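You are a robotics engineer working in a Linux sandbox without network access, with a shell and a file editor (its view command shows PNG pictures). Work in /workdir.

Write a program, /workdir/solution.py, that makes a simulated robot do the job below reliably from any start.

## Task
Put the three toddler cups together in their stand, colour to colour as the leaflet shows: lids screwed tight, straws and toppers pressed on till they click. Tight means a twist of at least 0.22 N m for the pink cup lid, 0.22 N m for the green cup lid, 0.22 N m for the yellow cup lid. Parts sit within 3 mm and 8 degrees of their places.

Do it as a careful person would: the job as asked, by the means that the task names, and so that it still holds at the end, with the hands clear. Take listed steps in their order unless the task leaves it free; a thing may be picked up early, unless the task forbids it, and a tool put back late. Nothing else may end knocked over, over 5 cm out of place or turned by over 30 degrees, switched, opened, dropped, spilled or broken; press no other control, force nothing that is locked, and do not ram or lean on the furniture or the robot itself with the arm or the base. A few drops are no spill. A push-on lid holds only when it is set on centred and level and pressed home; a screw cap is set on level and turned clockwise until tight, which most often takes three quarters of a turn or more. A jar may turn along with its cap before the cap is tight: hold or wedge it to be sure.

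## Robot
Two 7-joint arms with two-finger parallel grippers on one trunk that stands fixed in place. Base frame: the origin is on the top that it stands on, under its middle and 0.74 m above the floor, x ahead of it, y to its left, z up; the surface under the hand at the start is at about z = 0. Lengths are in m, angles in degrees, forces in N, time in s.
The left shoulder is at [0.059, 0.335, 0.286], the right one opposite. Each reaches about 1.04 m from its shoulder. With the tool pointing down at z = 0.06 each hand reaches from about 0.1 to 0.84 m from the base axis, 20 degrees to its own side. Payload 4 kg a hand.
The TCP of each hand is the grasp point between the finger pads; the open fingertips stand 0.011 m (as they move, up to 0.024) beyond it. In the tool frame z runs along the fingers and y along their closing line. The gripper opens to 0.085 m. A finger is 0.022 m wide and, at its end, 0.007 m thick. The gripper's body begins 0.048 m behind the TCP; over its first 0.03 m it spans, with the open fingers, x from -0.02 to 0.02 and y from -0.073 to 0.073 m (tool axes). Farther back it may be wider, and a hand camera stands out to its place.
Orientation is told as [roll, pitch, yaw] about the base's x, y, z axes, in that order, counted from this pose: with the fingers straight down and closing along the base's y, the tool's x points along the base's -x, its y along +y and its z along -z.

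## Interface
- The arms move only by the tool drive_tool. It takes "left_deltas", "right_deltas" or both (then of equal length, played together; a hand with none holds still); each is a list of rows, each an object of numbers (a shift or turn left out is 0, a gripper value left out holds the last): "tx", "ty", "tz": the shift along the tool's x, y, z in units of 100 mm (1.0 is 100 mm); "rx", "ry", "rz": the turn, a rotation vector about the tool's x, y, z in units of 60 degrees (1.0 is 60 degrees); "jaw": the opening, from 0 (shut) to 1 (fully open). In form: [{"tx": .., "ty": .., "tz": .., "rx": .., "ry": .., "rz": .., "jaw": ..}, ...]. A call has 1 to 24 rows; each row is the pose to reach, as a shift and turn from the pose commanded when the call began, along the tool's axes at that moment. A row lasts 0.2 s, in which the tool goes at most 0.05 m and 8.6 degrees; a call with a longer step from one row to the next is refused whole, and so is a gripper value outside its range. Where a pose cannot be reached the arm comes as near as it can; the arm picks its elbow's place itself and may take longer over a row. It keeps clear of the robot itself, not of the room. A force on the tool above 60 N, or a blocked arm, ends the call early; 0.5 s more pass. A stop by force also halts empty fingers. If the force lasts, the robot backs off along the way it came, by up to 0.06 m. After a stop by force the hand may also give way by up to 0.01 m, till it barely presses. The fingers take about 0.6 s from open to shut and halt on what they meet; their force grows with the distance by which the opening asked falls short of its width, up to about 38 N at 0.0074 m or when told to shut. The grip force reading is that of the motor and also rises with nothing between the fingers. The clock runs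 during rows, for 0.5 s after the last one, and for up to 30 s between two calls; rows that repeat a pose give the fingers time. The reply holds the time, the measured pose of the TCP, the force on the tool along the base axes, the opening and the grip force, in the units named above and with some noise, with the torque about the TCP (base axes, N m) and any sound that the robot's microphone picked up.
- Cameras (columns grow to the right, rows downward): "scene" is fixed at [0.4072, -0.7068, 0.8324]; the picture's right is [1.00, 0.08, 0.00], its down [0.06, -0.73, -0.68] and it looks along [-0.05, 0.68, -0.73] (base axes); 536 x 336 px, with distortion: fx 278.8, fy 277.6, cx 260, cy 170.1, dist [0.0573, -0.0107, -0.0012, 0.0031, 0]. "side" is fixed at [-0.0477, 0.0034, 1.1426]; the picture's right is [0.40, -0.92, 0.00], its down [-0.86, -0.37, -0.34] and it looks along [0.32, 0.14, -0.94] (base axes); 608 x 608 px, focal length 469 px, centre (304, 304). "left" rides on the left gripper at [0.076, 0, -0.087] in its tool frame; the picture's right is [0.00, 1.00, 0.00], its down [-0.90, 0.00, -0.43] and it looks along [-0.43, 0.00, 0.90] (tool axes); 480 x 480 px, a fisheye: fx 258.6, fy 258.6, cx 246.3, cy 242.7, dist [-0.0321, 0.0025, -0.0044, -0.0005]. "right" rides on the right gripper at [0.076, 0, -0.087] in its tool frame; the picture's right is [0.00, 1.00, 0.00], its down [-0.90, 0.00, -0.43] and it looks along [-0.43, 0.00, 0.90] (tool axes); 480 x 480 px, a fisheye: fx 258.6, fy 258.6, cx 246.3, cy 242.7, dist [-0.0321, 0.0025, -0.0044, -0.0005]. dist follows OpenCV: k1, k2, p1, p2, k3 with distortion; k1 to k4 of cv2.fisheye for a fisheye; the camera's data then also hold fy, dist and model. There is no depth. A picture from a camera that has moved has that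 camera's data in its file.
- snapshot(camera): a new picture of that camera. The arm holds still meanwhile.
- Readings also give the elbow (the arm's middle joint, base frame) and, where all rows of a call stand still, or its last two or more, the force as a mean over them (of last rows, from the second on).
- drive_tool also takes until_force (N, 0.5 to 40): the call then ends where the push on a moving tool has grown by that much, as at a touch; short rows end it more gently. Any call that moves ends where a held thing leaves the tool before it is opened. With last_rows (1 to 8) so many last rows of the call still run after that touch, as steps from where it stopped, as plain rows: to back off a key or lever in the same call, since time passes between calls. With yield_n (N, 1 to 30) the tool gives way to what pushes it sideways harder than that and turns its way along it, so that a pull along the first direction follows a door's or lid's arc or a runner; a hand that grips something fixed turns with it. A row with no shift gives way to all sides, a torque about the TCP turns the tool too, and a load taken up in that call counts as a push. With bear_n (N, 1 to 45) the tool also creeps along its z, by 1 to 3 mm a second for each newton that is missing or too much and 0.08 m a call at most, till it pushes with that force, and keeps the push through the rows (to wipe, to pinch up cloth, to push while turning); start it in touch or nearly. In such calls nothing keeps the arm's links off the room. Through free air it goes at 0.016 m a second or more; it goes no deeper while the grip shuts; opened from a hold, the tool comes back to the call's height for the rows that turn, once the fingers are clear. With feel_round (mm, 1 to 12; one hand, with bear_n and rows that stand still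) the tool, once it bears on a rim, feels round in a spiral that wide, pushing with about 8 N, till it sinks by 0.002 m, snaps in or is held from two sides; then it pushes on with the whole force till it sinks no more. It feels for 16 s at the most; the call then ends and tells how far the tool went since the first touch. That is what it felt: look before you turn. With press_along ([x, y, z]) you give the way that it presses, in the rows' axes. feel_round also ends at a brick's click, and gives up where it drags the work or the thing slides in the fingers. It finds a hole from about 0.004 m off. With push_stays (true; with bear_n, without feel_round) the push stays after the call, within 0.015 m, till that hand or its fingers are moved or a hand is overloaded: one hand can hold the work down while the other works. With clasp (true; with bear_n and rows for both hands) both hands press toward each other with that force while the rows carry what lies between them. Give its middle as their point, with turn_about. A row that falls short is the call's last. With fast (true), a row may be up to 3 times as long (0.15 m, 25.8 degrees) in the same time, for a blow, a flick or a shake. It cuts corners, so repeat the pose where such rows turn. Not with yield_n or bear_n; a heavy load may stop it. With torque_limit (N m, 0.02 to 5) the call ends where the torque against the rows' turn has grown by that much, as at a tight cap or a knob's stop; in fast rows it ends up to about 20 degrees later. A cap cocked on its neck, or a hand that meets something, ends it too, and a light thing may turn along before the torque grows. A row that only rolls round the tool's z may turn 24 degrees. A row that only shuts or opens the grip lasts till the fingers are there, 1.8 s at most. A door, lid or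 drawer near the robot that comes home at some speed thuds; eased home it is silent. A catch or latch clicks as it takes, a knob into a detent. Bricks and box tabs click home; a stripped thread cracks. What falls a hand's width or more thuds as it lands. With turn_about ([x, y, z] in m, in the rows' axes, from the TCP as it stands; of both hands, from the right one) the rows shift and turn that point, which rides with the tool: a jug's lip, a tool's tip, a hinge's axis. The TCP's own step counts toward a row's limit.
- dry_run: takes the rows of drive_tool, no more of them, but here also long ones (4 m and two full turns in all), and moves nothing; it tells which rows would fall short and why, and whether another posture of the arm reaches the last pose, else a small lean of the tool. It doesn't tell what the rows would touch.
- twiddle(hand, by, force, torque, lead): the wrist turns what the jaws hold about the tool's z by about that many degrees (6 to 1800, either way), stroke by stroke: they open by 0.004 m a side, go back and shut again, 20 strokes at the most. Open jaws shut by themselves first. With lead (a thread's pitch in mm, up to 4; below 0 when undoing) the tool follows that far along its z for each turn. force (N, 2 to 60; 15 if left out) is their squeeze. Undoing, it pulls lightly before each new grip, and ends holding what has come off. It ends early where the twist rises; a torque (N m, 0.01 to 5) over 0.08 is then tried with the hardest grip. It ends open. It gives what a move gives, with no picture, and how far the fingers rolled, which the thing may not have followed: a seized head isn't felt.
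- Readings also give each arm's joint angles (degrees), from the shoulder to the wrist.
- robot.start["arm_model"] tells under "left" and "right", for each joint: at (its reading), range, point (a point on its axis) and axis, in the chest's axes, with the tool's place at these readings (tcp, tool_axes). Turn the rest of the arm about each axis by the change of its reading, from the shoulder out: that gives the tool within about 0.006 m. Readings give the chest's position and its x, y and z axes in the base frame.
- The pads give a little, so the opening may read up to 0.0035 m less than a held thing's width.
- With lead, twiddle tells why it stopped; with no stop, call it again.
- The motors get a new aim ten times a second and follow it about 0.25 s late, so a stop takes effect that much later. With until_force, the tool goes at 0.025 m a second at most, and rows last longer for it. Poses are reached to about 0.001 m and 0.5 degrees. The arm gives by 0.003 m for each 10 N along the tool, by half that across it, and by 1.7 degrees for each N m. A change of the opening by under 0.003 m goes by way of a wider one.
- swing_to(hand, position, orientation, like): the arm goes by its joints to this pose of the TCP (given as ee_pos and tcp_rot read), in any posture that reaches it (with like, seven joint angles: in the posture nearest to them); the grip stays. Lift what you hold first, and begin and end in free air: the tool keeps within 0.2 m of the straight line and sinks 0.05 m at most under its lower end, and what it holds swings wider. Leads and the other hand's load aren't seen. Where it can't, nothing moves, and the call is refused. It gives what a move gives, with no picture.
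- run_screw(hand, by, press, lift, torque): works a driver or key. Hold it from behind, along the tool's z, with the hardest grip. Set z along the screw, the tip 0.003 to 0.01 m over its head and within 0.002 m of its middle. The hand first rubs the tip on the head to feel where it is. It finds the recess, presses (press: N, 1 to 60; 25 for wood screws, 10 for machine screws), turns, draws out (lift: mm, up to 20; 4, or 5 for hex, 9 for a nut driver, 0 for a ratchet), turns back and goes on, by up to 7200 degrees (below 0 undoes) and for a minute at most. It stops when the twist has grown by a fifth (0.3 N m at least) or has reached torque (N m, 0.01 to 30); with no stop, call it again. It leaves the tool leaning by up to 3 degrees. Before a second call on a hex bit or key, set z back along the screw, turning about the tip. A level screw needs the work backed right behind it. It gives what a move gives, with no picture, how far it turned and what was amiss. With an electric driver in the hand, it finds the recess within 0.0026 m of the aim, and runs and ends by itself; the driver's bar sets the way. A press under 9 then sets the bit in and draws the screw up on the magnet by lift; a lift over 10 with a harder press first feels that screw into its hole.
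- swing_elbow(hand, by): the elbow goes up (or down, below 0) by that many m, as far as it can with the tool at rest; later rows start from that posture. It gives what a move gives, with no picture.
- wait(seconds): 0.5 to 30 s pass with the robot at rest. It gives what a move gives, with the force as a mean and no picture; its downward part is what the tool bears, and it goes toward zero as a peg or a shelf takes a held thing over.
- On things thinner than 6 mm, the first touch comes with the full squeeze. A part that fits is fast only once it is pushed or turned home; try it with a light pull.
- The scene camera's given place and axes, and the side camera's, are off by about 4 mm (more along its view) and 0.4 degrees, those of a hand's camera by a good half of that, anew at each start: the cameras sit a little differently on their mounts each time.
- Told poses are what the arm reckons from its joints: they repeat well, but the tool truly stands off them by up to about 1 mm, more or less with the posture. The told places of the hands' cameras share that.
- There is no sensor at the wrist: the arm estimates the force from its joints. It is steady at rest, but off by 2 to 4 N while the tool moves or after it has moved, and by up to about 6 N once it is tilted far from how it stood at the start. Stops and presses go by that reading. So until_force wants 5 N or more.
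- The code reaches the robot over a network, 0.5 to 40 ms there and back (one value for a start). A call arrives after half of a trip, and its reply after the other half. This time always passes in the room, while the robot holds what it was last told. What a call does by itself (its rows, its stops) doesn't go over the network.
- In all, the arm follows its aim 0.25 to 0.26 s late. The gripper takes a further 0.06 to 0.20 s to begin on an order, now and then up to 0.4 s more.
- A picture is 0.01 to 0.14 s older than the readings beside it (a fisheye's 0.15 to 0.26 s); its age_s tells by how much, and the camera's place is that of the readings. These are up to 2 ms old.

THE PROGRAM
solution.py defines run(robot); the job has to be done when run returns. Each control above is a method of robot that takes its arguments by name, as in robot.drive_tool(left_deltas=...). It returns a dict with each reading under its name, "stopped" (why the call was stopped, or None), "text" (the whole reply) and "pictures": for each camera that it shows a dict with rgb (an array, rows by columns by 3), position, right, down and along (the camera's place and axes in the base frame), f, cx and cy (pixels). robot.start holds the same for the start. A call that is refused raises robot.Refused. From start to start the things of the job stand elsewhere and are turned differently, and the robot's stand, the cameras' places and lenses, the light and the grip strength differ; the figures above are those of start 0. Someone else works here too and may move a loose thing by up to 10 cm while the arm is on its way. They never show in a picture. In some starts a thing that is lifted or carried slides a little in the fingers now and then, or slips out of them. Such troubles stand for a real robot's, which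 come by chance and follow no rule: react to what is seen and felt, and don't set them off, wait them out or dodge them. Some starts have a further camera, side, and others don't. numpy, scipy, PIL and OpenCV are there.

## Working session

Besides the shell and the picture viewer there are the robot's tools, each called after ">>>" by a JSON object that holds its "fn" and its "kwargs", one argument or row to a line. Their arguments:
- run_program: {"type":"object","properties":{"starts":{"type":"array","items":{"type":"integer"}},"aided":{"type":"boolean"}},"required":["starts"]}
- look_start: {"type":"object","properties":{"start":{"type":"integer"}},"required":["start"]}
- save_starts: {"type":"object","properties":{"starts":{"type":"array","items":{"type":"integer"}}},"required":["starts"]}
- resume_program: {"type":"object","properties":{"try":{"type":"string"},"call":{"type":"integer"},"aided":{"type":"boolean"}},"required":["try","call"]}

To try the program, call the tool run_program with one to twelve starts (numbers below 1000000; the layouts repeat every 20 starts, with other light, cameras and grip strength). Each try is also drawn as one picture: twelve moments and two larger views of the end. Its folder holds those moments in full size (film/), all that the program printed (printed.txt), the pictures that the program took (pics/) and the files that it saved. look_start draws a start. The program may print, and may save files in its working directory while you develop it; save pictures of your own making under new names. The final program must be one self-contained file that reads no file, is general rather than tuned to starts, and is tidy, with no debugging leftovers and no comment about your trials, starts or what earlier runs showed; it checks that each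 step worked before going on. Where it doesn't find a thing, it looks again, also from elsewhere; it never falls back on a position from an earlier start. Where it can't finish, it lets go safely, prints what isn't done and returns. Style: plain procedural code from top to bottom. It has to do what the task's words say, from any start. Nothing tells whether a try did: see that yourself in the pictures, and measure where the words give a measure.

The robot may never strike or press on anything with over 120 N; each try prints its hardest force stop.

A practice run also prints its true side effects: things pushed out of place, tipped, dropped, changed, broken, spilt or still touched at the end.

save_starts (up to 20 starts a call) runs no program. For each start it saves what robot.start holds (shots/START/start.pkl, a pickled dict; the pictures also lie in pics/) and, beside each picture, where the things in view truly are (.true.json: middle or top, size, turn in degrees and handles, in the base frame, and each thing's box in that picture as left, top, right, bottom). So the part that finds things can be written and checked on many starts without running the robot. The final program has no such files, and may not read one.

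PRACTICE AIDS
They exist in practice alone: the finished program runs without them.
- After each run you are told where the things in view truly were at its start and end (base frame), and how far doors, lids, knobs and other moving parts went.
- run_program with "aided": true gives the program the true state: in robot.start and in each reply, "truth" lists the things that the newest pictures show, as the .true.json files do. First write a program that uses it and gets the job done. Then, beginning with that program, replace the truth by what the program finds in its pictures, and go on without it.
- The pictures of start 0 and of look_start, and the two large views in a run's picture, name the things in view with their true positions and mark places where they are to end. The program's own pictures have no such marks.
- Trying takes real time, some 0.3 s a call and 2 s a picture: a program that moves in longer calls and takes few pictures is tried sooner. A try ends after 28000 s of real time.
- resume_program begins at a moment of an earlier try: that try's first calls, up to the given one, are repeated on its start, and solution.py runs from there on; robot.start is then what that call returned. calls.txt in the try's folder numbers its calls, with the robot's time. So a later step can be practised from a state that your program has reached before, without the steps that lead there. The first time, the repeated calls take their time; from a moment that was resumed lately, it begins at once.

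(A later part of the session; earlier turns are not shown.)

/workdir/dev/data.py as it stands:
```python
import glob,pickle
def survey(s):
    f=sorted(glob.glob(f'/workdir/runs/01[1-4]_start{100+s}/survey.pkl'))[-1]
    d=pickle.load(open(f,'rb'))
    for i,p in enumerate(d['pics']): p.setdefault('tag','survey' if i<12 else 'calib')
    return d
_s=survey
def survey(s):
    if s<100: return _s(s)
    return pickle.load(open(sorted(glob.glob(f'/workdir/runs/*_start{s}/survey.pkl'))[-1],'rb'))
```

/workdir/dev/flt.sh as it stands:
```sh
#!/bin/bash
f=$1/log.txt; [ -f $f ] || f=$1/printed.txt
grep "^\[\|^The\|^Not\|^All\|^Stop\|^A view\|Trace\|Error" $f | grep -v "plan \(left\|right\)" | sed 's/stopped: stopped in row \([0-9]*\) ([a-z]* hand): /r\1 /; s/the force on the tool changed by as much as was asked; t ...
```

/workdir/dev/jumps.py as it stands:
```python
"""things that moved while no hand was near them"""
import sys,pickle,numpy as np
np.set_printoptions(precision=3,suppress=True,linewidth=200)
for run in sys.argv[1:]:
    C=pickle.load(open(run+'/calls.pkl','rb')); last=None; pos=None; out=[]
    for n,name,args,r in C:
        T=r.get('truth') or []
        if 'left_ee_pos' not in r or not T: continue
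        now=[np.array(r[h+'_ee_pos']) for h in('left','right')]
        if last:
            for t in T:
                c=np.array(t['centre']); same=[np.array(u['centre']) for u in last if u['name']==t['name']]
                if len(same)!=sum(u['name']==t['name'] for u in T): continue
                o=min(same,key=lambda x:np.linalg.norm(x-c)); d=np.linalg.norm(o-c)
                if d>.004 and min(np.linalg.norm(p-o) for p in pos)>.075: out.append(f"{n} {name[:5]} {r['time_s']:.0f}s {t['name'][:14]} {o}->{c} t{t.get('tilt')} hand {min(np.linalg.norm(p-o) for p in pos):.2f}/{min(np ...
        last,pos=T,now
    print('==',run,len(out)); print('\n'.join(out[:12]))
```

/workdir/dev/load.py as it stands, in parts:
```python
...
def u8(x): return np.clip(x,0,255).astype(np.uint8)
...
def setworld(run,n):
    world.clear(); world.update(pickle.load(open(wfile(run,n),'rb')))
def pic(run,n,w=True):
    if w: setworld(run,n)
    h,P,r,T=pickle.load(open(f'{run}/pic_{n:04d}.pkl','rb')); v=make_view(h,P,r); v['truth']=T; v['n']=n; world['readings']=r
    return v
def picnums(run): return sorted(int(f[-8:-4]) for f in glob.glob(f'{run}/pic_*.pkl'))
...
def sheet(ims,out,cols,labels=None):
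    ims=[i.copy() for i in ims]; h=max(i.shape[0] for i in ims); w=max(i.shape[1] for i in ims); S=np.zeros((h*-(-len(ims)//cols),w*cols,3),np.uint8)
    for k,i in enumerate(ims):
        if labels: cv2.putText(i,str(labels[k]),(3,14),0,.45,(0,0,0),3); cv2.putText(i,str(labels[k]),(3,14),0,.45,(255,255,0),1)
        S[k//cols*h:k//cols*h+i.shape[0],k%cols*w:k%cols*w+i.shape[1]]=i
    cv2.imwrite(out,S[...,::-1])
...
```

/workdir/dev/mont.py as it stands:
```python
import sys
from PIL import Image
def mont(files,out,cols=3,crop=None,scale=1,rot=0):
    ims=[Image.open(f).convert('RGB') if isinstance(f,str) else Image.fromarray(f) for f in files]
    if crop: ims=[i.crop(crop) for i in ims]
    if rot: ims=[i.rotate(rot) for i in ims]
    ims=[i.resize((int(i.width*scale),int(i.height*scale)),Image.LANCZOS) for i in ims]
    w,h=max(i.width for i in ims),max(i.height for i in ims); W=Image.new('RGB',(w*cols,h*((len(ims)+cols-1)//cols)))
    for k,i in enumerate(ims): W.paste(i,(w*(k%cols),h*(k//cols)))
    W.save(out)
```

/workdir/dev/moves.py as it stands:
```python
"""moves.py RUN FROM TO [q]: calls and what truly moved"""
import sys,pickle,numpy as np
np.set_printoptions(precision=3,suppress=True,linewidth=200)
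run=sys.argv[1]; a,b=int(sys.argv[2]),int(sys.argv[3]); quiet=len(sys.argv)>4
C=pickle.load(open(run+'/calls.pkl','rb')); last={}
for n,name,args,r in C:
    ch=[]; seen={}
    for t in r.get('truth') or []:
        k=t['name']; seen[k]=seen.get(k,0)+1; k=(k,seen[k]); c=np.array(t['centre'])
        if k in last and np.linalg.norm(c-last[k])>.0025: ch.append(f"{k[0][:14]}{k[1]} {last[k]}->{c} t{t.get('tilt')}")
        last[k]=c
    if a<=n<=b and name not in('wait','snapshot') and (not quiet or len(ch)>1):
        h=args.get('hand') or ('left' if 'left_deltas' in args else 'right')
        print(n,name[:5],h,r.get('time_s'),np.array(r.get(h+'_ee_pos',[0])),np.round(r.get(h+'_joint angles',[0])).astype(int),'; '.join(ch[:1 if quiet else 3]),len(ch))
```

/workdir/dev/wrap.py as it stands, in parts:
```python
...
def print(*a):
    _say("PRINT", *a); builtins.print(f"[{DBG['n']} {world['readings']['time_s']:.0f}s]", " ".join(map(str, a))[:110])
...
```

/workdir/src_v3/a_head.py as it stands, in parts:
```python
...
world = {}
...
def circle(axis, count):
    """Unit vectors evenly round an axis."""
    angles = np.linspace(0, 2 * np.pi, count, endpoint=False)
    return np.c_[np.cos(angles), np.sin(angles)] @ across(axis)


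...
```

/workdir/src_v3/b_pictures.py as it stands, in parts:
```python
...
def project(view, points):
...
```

```bash
cd /workdir; bash dev/flt.sh runs/019_start216 190 | sed -n '/FIT green topper try 1/,$p' | grep -v "route\|stand True\|seat True\|plan NONE" | head -90;  bash dev/flt.sh runs/019_start203 190 | sed -n '/FIT yellow boot try 1/,/FIT pink cup/p' | grep -v "route\|stand True\|seat True\|plan NONE" | head -30
```

```text
[865 1280s] === FIT green topper try 1 (array([0.1641, 0.5763, 0.02  ]), array([0., 0., 1.]))
[869 1288s] measure 1 score 0.86 [0.1647 0.5758 0.02  ] err [-0.3 -0.2 -2. ] tilt 0.0/0
[872 1291s] measure 2 score 0.85 [0.1647 0.5759 0.02  ] err [-0.3 -0.1 -2. ] tilt 0.0/0
[879 1299s] gripped left 0.0 29.1 F [-0.8, -0.7, 0.5]
[882 1302s] PRINT green topper: the fingers missed it
[882 1302s] === FIT yellow topper try 1 (array([0.3249, 0.2987, 0.02  ]), array([0., 0., 1.]))
[882 1302s] --- SURVEY
[923 1359s] stock cpu 3 [  0.3241   0.0999 278.1003] gtopper:0.80t84 ytopper:0.86t0
[928 1372s] measure 1 score 0.89 [0.3242 0.2981 0.02  ] no truth
[932 1376s] measure 2 score 0.82 [0.3246 0.2982 0.02  ] no truth
[939 1384s] gripped left 0.0271 36.0 F [-1.2, -1.1, 0.6]
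[945 1392s] in hand w 0.0271  [0. 0. 0.] 0.0 no truth
[945 1392s] stand False [  0.3241   0.0999 278.1003]
[945 1392s] stack yellow lid True score 0.80 [0.3352 0.0018 0.101 ] off ring [-2.9  0.9] no truth
[949 1396s] in hand w 0.0271  [0. 0. 0.] 0.0 no truth
[949 1396s] stand False [  0.3241   0.0999 278.1003]
[949 1396s] stack yellow lid True score 0.75 [0.3353 0.0019 0.101 ] off ring [-2.9  0.9] no truth
[957 1407s]    left {'until_force': 7} r23 TOUCH ['heard: snap'] pos [0.3387, -0.0012, 0.2092] F [-0.9, -1.1, 2.1] 
[957 1407s] insert True foot [0.3354 0.0021 0.1666] F [-0.9, -1.1, 2.1]
[964 1414s] stack yellow topper True score 0.83 [0.3344 0.0022 0.167 ] off ring [-3.8  1.2] no truth
[964 1414s] === FIT green topper try 2 (array([0.0913, 0.568 , 0.0129]), array([-0.9849, -0.1405,  0.1007]))
[964 1414s] --- INSPECT green topper 0.8004268414029252
[977 1441s] measure 3 score 0.81 [0.0916 0.5678 0.0132] err [ 1.6 -0.2 -0.8] tilt 82.3/83
[977 1441s] inspected 0.8079741664551253 [0.0916 0.5678 0.0132] err [ 1.6 -0.2 -0.8] tilt 82.3/83
[977 1441s] --- RELAY green topper
[977 1441s] PRINT green topper: there is no way to take hold of it
[977 1441s] === FIT green topper try 3 (array([0.0916, 0.5678, 0.0132]), array([-0.9797, -0.1496,  0.1334]))
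[977 1441s] --- SURVEY
[1014 1486s] stock cpu 2 [  0.3243   0.1004 278.121 ] gtopper:0.82t83
[1019 1504s] measure 1 score 0.82 [0.0917 0.5684 0.0133] err [ 1.7  0.4 -0.7] tilt 82.5/83
[1023 1508s] measure 2 score 0.79 [0.0919 0.5682 0.0131] err [ 1.9  0.2 -0.9] tilt 79.5/83
[1023 1508s] --- INSPECT green topper 0.7866305719084612
[1036 1544s] measure 3 score 0.80 [0.0916 0.5677 0.0135] err [ 1.6 -0.3 -0.5] tilt 81.4/83
[1036 1544s] inspected 0.7995814867281029 [0.0916 0.5677 0.0135] err [ 1.6 -0.3 -0.5] tilt 81.4/83
[1036 1544s] --- RELAY green topper
[1036 1544s] PRINT green topper: there is no way to take hold of it
[1036 1544s] === FIT green topper try 4 (array([0.0916, 0.5677, 0.0135]), array([-0.977 , -0.1524,  0.1489]))
[1036 1544s] --- SURVEY
[1073 1588s] stock cpu 2 [  0.3244   0.0999 278.1339] gtopper:0.82t84
[1073 1588s] --- INSPECT green topper 0.8174397667475461
[1085 1615s] measure 3 score 0.81 [0.0915 0.5677 0.0127] err [ 1.5 -0.3 -1.3] tilt 82.8/83
[1085 1615s] inspected 0.8074041353254525 [0.0915 0.5677 0.0127] err [ 1.5 -0.3 -1.3] tilt 82.8/83
[1089 1631s] measure 1 score 0.81 [0.0917 0.5684 0.0127] err [ 1.7  0.4 -1.3] tilt 82.0/83
[1093 1635s] measure 2 score 0.78 [0.0918 0.5682 0.0127] err [ 1.8  0.2 -1.3] tilt 81.1/83
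[1093 1635s] --- RELAY green topper
[1093 1635s] PRINT green topper: there is no way to take hold of it
[1095 1639s] === FIT green topper try 5 (array([0.0918, 0.5682, 0.0127]), array([-0.9759, -0.1545,  0.1539]))
[1095 1639s] --- SURVEY
[1134 1692s] stock cpu 2 [  0.3241   0.1004 278.1524] gtopper:0.69t91
[1134 1692s] --- INSPECT green topper 0.689702558979573
[1145 1720s] measure 3 score 0.45 [0.095  0.5703 0.012 ] err [ 5.   2.3 -2. ] tilt 91.2/83
[1145 1720s] inspected 0.8050086318421396 [0.0918 0.5679 0.0138] err [ 1.8 -0.1 -0.2] tilt 83.2/83
[1145 1720s] --- RELAY green topper
[1145 1720s] PRINT green topper: there is no way to take hold of it
[1145 1720s] === FIT green topper try 6 (array([0.0918, 0.5679, 0.0138]), array([-0.9816, -0.1492,  0.1188]))
[1145 1720s] --- SURVEY
[1182 1762s] stock cpu 2 [  0.3243   0.1    278.2287] gtopper:0.79t85
[1182 1762s] --- INSPECT green topper 0.7922220242753737
[1194 1789s] measure 3 score 0.79 [0.0916 0.5676 0.0128] err [ 1.6 -0.4 -1.2] tilt 83.8/83
[1194 1789s] inspected 0.793085917692245 [0.0916 0.5676 0.0128] err [ 1.6 -0.4 -1.2] tilt 83.8/83
[1198 1806s] measure 1 score 0.82 [0.0917 0.5683 0.0128] err [ 1.7  0.3 -1.2] tilt 83.3/83
[1202 1810s] measure 2 score 0.79 [0.0917 0.5682 0.0123] err [ 1.7  0.2 -1.7] tilt 82.3/83
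[1210 1819s] gripped left 0.0276 35.7 F [-2.2, -0.1, 0.1]
[1213 1824s] REFUSED swing_to it found no way there; nothing moved
[1214 1830s]   cmd swing_to left {} stopped: stopped (left hand): the held thing left the tool;  ['heard: thud'] pos [0.3224, 0.4641, 0.1837] F [-0.9, -1.2, -0.7] 
[1214 1830s] PRINT green topper: stopped (left hand): the held thing left the tool; 
[1214 1830s] === FIT green topper try 7 None
[1214 1830s] --- SURVEY
[1252 1882s] stock cpu 2 [  0.3242   0.1001 278.1087] gtopper:0.72t86
[1257 1892s] measure 1 score 0.63 [0.2931 0.4767 0.0161] err [-2.9 -1.3 -1.9] tilt 84.1/83
[1261 1897s] measure 2 score 0.63 [0.2938 0.4774 0.0171] err [-2.2 -0.6 -0.9] tilt 82.7/83
[1269 1907s] gripped left 0.0271 36.3 F [-1.6, -1.7, 0.3]
[1275 1919s] in hand w 0.0271  [0. 0. 0.] 0.0 err [-1.  -0.7 -1.8] tilt 0.3/1
[1275 1919s] stand False [  0.3242   0.1001 278.1087]
[1275 1919s] stack green lid True score 0.79 [0.3217 0.0994 0.101 ] off ring [-2.5 -0.8] err [-0.3 -0.6 -1. ] tilt 0.0/0
[1279 1923s] in hand w 0.0271  [0. 0. 0.] 0.0 err [-0.3 -0.7 -2.3] tilt 0.4/1
[1279 1923s] stand False [  0.3242   0.1001 278.1087]
[1279 1923s] stack green lid True score 0.79 [0.3217 0.0994 0.101 ] off ring [-2.6 -0.8] err [-0.3 -0.6 -1. ] tilt 0.0/0
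[1287 1934s]    left {'until_force': 7} r23 TOUCH ['heard: snap'] pos [0.3304, 0.1071, 0.2072] F [-2.3, -0.5, 3.6] 
[1287 1934s] insert True foot [0.3218 0.0988 0.1664] F [-2.3, -0.5, 3.6]
[1288 1935s]    left {} stopped: None ['heard: pop'] pos [0.3308, 0.1077, 0.2069] F [-2.3, -0.6, 1.8] 
[1295 1944s] stack green topper True score 0.91 [0.3223 0.0998 0.167 ] off ring [-2.  -0.4] err [-0.7 -1.2 -1. ] tilt 0.0/0
[1297 1949s] PRINT All three cups are together.
[1297 1949s] END cpu 166
[132 253s] === FIT yellow boot try 1 (array([0.3084, 0.4037, 0.0208]), array([0., 0., 1.]))
[136 265s] measure 1 score 0.92 [0.3077 0.4033 0.0208] err [-0.3  0.3 -0.2] tilt 0.0/0
[139 268s] measure 2 score 0.93 [0.3075 0.4033 0.0208] err [-0.5  0.3 -0.2] tilt 0.0/0
[142 271s] measure 2 score 0.94 [0.3075 0.4032 0.0208] err [-0.5  0.2 -0.2] tilt 0.0/0
[148 279s] gripped left 0.0576 38.1 F [0.9, 1.3, 0.3]
[151 285s]   cmd swing_to left {} stopped: stopped (left hand): the held thing left the tool;  ['heard: thud'] pos [0.3674, 0.2848, 0.17] F [0.6, 3.1, 1.6] 
[151 285s] PRINT yellow boot: stopped (left hand): the held thing left the tool; 
[151 285s] === FIT yellow boot try 2 None
[151 285s] --- SURVEY
[189 338s] stock cpu 19 [  0.2457  -0.0845 248.0527] yboot:0.95t0 pcup:0.91t0 gcup:0.89t0 ycup:0.86t0 pseal:0.64t75 gseal:0.48t76 yseal:0.47t78 plid:0.84t0 glid:0.85t0 ylid:0.72t0 pstraw:0.7
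[194 367s] measure 1 score 0.96 [0.3131 0.3907 0.0208] err [ 0.1 -0.3 -0.2] tilt 0.0/0
[197 372s] measure 2 score 0.93 [0.3131 0.391  0.0208] err [ 0.1 -0.  -0.2] tilt 0.0/0
[203 381s] gripped left 0.058 38.3 F [-1.0, 0.2, -0.9]
[209 392s] in hand w 0.0576 CHANGED [-0.1 -0.   3.5] 2.6 err [-0.8  3.  -2.5] tilt 2.6/2
[213 396s] in hand w 0.0576  [0. 0. 0.] 0.0 err [-0.7  2.2 -3.4] tilt 0.3/0
[221 405s]    left {'until_force': 7} r12 TOUCH [] pos [0.2089, -0.1799, 0.0624] F [0.1, 2.7, 2.1] 
[222 407s]    left {'until_force': 8} r6 TOUCH [] pos [0.2089, -0.1798, 0.0622] F [-0.9, 1.6, 2.5] 
[223 409s]    left {'until_force': 10} r7 TOUCH [] pos [0.209, -0.1797, 0.0622] F [1.4, 3.2, 2.2] 
[223 409s] insert False foot [ 0.2083 -0.1768  0.0216] F [1.4, 3.2, 2.2]
[228 413s] in hand w 0.0576  [0. 0. 0.] 0.0 err [-0.8  2.9 -2.4] tilt 0.2/1
[232 417s] in hand w 0.0576  [0. 0. 0.] 0.0 err [-1.1  2.4 -2.9] tilt 0.2/1
[240 426s]    left {'until_force': 7} r12 TOUCH [] pos [0.2089, -0.1805, 0.0628] F [1.5, 1.1, 2.4] 
[241 432s]    left {'bear_n': 7, 'feel_round': 3} r1 it sank and bears again, or is held from two sides;  [] pos [0.2073, -0.1782, 0.0525] F [1.4, 1.2, 1.5] 21.4] right_elbow: [-0.0, -0.3141
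[242 434s]    left {'until_force': 8} r5 TOUCH [] pos [0.2073, -0.1782, 0.0525] F [0.2, 0.9, 0.2] 
[242 434s] insert True foot [ 0.2063 -0.1749  0.0119] F [0.2, 0.9, 0.2]
[246 438s] stack yellow boot True score 0.72 [ 0.2071 -0.1775  0.014 ] off ring [-1.2 -0.8] err [ 0.1  0.5 -1.2] tilt 0.0/0
[246 438s] === FIT pink cup try 1 (array([0.3192, 0.1376, 0.047 ]), array([0., 0., 1.]))
```

```bash
cd /workdir; python3 dev/moves.py runs/019_start216 869 883 2>&1 | cut -c1-200; python3 dev/moves.py runs/019_start216 1283 1297 2>&1 | cut -c1-260; grep -h "pop\|thud\|crack" runs/01[6-9]_*/log.txt | cut -c1-200 | head -20; python3 dev/jumps.py runs/019_* 2>&1 | cut -c1-220 | head -40
```

```text
870 swing left 1290.2 [0.164 0.576 0.091] [ -21   28   63  138  -44   37 -137]  0
873 drive left 1292.8 [0.165 0.576 0.091] [ -21   28   62  138  -44   37 -137]  0
874 drive left 1294.9 [0.165 0.575 0.052] [ -29   33   52  140  -58   31 -125] frog topper1 [0.165 0.576 0.022]->[0.09  0.568 0.014] t83 1
875 drive left 1296.0 [0.165 0.576 0.041] [ -32   35   49  140  -62   29 -122]  0
876 drive left 1296.7 [0.165 0.576 0.042] [ -32   35   49  140  -62   29 -122]  0
877 drive left 1297.4 [0.165 0.576 0.04 ] [ -32   35   48  140  -62   29 -121]  0
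878 drive left 1298.1 [0.166 0.576 0.041] [ -31   35   49  140  -62   29 -122]  0
879 drive left 1299.2 [0.165 0.576 0.041] [ -31   35   49  140  -62   29 -122]  0
880 drive left 1300.3 [0.165 0.576 0.041] [ -31   35   49  140  -62   29 -122]  0
881 drive left 1301.8 [0.166 0.575 0.091] [ -20   28   63  138  -44   37 -138]  0
882 drive left 1302.5 [0.166 0.576 0.091] [ -20   29   63  138  -44   38 -138]  0
883 drive left 1303.6 [0.166 0.576 0.091] [ -20   29   63  138  -44   38 -138]  0
1283 drive left 1926.7 [0.33  0.109 0.226] [-12  32 -31 104 -24  73 130] frog topper1 [0.322 0.101 0.219]->[0.322 0.101 0.207] t2 1
1284 drive left 1927.5 [0.33  0.108 0.226] [-12  32 -31 104 -25  73 130]  0
1285 drive left 1928.2 [0.33  0.109 0.225] [-13  32 -31 104 -25  72 130]  0
1286 drive left 1928.9 [0.331 0.108 0.227] [-12  32 -31 103 -24  73 129]  0
1287 drive left 1934.0 [0.33  0.107 0.207] [-12  34 -31 104 -24  70 131] frog topper1 [0.324 0.1   0.208]->[0.323 0.1   0.188] t1 1
1288 drive left 1934.9 [0.331 0.108 0.207] [-12  34 -30 104 -24  70 130]  0
1289 drive left 1936.4 [0.356 0.133 0.242] [-14  33 -30  98 -22  79 129]  0
1290 drive left 1937.3 [0.355 0.133 0.242] [-14  33 -30  98 -22  79 129]  0
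1291 swing left 1939.9 [0.308 0.111 0.373] [  8   5 -33  90   0  88  97]  0
1292 swing left 1941.2 [0.3   0.078 0.309] [ 19   8 -31  99   4  74  84]  0
1293 swing left 1942.6 [0.3   0.078 0.238] [ 20  12 -31 108   7  62  81]  0
1296 swing left 1945.8 [0.302 0.063 0.36 ] [ 14   9 -30  89  -6  84  89]  0
1297 swing left 1949.1 [0.29 0.5  0.34] [-36  -3   0 104   0  79  37]  0
[855 1573s]   cmd drive_tool left {'until_force': 7} stopped: stopped in row 22 (left hand): the force on the tool changed by as much as was asked; the commanded pose now lies on the row's line, as fa
[1098 2106s]   cmd drive_tool left {} stopped: None ['heard: pop'] pos [0.3341, 0.0474, 0.2072] F [0.1, -0.3, 2.3] 
[1129 2110s]   cmd drive_tool left {'until_force': 7} stopped: stopped in row 24 (left hand): the force on the tool changed by as much as was asked; the commanded pose now lies on the row's line, as f
[1168 2166s]   cmd drive_tool left {'until_force': 7} stopped: stopped in row 23 (left hand): the force on the tool changed by as much as was asked; the commanded pose now lies on the row's line, as f
[1754 3243s]   cmd drive_tool left {'until_force': 7} stopped: stopped in row 24 (left hand): the force on the tool changed by as much as was asked; the commanded pose now lies on the row's line, as f
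[977 1516s]   cmd drive_tool left {'until_force': 7} stopped: stopped in row 22 (left hand): the force on the tool changed by as much as was asked; the commanded pose now lies on the row's line, as fa
[151 285s]   cmd swing_to left {} stopped: stopped (left hand): the held thing left the tool; the commanded pose is now the measured one ['heard: thud'] pos [0.3674, 0.2848, 0.17] F [0.6, 3.1, 1.6] 
[881 1370s]   cmd drive_tool left {'until_force': 7} stopped: stopped in row 23 (left hand): the force on the tool changed by as much as was asked; the commanded pose now lies on the row's line, as fa
[919 1420s]   cmd drive_tool left {'until_force': 7} stopped: stopped in row 23 (left hand): the force on the tool changed by as much as was asked; the commanded pose now lies on the row's line, as fa
[958 1475s]   cmd drive_tool right {'until_force': 7} stopped: stopped in row 24 (right hand): the force on the tool changed by as much as was asked; the commanded pose now lies on the row's line, as 
[934 1406s]   cmd drive_tool left {'until_force': 7} stopped: stopped in row 22 (left hand): the force on the tool changed by as much as was asked; the commanded pose now lies on the row's line, as fa
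[1214 1830s]   cmd swing_to left {} stopped: stopped (left hand): the held thing left the tool; the commanded pose is now the measured one ['heard: thud'] pos [0.3224, 0.4641, 0.1837] F [-0.9, -1.2, -
[1288 1935s]   cmd drive_tool left {} stopped: None ['heard: pop'] pos [0.3308, 0.1077, 0.2069] F [-2.3, -0.6, 1.8] 
[915 1494s]   cmd swing_to right {} stopped: None ['heard: thud'] pos [0.2188, -0.0328, 0.1907] F [1.2, 0.9, 0.2] 
[1106 1753s]   cmd drive_tool right {} stopped: None ['heard: pop'] pos [0.2857, -0.1823, 0.2071] F [0.4, 0.4, 1.4] 
== runs/019_start201 4
334 swing 539s straw seal [0.175 0.079 0.079]->[0.339 0.197 0.193] t2 hand 0.40/0.26
382 swing 632s straw seal [0.175 0.079 0.079]->[ 0.32  -0.02   0.095] t74 hand 0.45/0.17
408 swing 672s straw seal [0.341 0.192 0.079]->[0.411 0.269 0.355] t61 hand 0.16/0.34
409 swing 675s straw seal [0.341 0.192 0.079]->[0.279 0.172 0.184] t1 hand 0.34/0.18
== runs/019_start203 1
496 swing 813s straw seal [ 0.246 -0.085  0.079]->[ 0.236 -0.174  0.304] t21 hand 0.30/0.30
== runs/019_start206 3
299 swing 464s straw seal [ 0.28  -0.132  0.017]->[0.361 0.234 0.256] t0 hand 0.30/0.43
336 swing 512s straw seal [0.34  0.199 0.079]->[0.351 0.104 0.193] t2 hand 0.38/0.20
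373 swing 573s straw seal [0.346 0.101 0.079]->[ 0.355 -0.004  0.193] t1 hand 0.48/0.20
== runs/019_start208 4
360 swing 569s straw seal [0.312 0.253 0.079]->[0.273 0.191 0.223] t7 hand 0.36/0.22
361 swing 570s straw seal [0.312 0.253 0.079]->[0.273 0.213 0.139] t6 hand 0.22/0.14
400 swing 652s straw seal [0.317 0.154 0.079]->[0.289 0.091 0.196] t17 hand 0.41/0.20
401 swing 654s straw seal [0.317 0.154 0.079]->[0.268 0.108 0.102] t1 hand 0.20/0.11
== runs/019_start209 7
104 swing 203s green cup boot [0.21  0.614 0.021]->[0.214 0.552 0.021] t0 hand 0.16/0.07
347 swing 543s straw seal [0.323 0.146 0.081]->[ 0.32  -0.072  0.394] t94 hand 0.44/0.43
348 swing 551s straw seal [0.323 0.146 0.081]->[0.309 0.054 0.193] t0 hand 0.43/0.20
397 swing 643s straw seal [0.312 0.046 0.079]->[ 0.214 -0.006  0.218] t74 hand 0.30/0.19
398 swing 645s straw seal [0.312 0.046 0.079]->[0.2   0.02  0.066] t77 hand 0.19/0.11
423 swing 683s straw seal [0.312 0.046 0.079]->[0.242 0.07  0.233] t51 hand 0.11/0.21
424 swing 686s straw seal [0.323 0.146 0.081]->[0.265 0.294 0.17 ] t1 hand 0.21/0.22
== runs/019_start213 4
302 swing 474s straw seal [ 0.387 -0.36   0.019]->[0.297 0.03  0.31 ] t8 hand 0.29/0.53
337 swing 524s straw seal [0.317 0.011 0.079]->[ 0.307 -0.154  0.254] t1 hand 0.51/0.29
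408 swing 650s straw seal [0.317 0.011 0.079]->[ 0.273 -0.04   0.24 ] t1 hand 0.32/0.24
554 drive 865s green drinking [ 0.161 -0.354  0.03 ]->[ 0.161 -0.36   0.03 ] t0 hand 0.13/0.13
== runs/019_start215 3
65 swing 148s pink cup boot [0.526 0.351 0.017]->[0.519 0.406 0.017] t0 hand 0.12/0.07
305 swing 480s straw seal [ 0.18  -0.157  0.015]->[0.309 0.049 0.202] t16 hand 0.48/0.33
376 swing 583s straw seal [ 0.29  -0.049  0.079]->[ 0.303 -0.182  0.186] t1 hand 0.51/0.21
== runs/019_start216 4
300 swing 470s straw seal [ 0.223 -0.386  0.022]->[0.227 0.228 0.233] t13 hand 0.27/0.67
338 swing 523s straw seal [0.309 0.199 0.079]->[0.309 0.12  0.311] t7 hand 0.40/0.31
339 swing 524s straw seal [0.309 0.199 0.079]->[0.258 0.136 0.169] t1 hand 0.31/0.17
378 swing 582s straw seal [0.322 0.101 0.079]->[0.272 0.073 0.121] t1 hand 0.42/0.12
== runs/019_start218 2
299 swing 474s straw seal [0.224 0.002 0.015]->[0.286 0.099 0.346] t82 hand 0.23/0.36
```

```bash
cd /workdir; cat > dev/z7.py <<'EOF'
exec(open('dev/load.py').read())
run='runs/019_start219'; N=picnums(run); ims=[];lab=[]
setworld(run,235); print(world['corner'],world['leaflet'],world['trays'])
c=np.array([.526,.131,.029])
for k in [k for k in N if 235<k<400]:
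    v=pic(run,k,False); px=project(v,c)
    if v['hand']=='left' and v['eye'][1]>.2 and 0<px[0]<480 and 0<px[1]<480:
        im=u8(v['rgb']).copy(); cv2.circle(im,tuple(map(int,px)),25,(255,0,0),1); ims.append(im); lab.append(f"{k} {np.round(v['eye'],2)}")
print(len(ims)); sheet(ims[:6],'v/a.png',3,lab)
EOF
python3 dev/z7.py
```

```text
[ 0.599 -0.609] [ 0.398 -0.049] [array([ 0.305, -0.416,  0.   ]), array([0.305, 0.313, 0.   ])]
7
```

```bash
cd /workdir && wc -l src/*.py && ls runs | tail -30
```

```text
  145 src/a_head.py
  133 src/b_pictures.py
   87 src/c_stand.py
   33 src/d_room.py
  194 src/e_fit.py
  226 src/f_arm.py
  175 src/g_find.py
  215 src/h_move.py
  154 src/i_plan.py
  316 src/j_sight.py
  413 src/k_job.py
 2091 total
015_start120
015_start126
015_start135
016_start0
016_start2
016_start4
016_start7
017_start6
018_start1
018_start10
018_start11
018_start12
018_start13
018_start14
018_start17
018_start3
018_start5
018_start6
018_start8
018_start9
019_start201
019_start203
019_start206
019_start208
019_start209
019_start213
019_start215
019_start216
019_start218
019_start219
```

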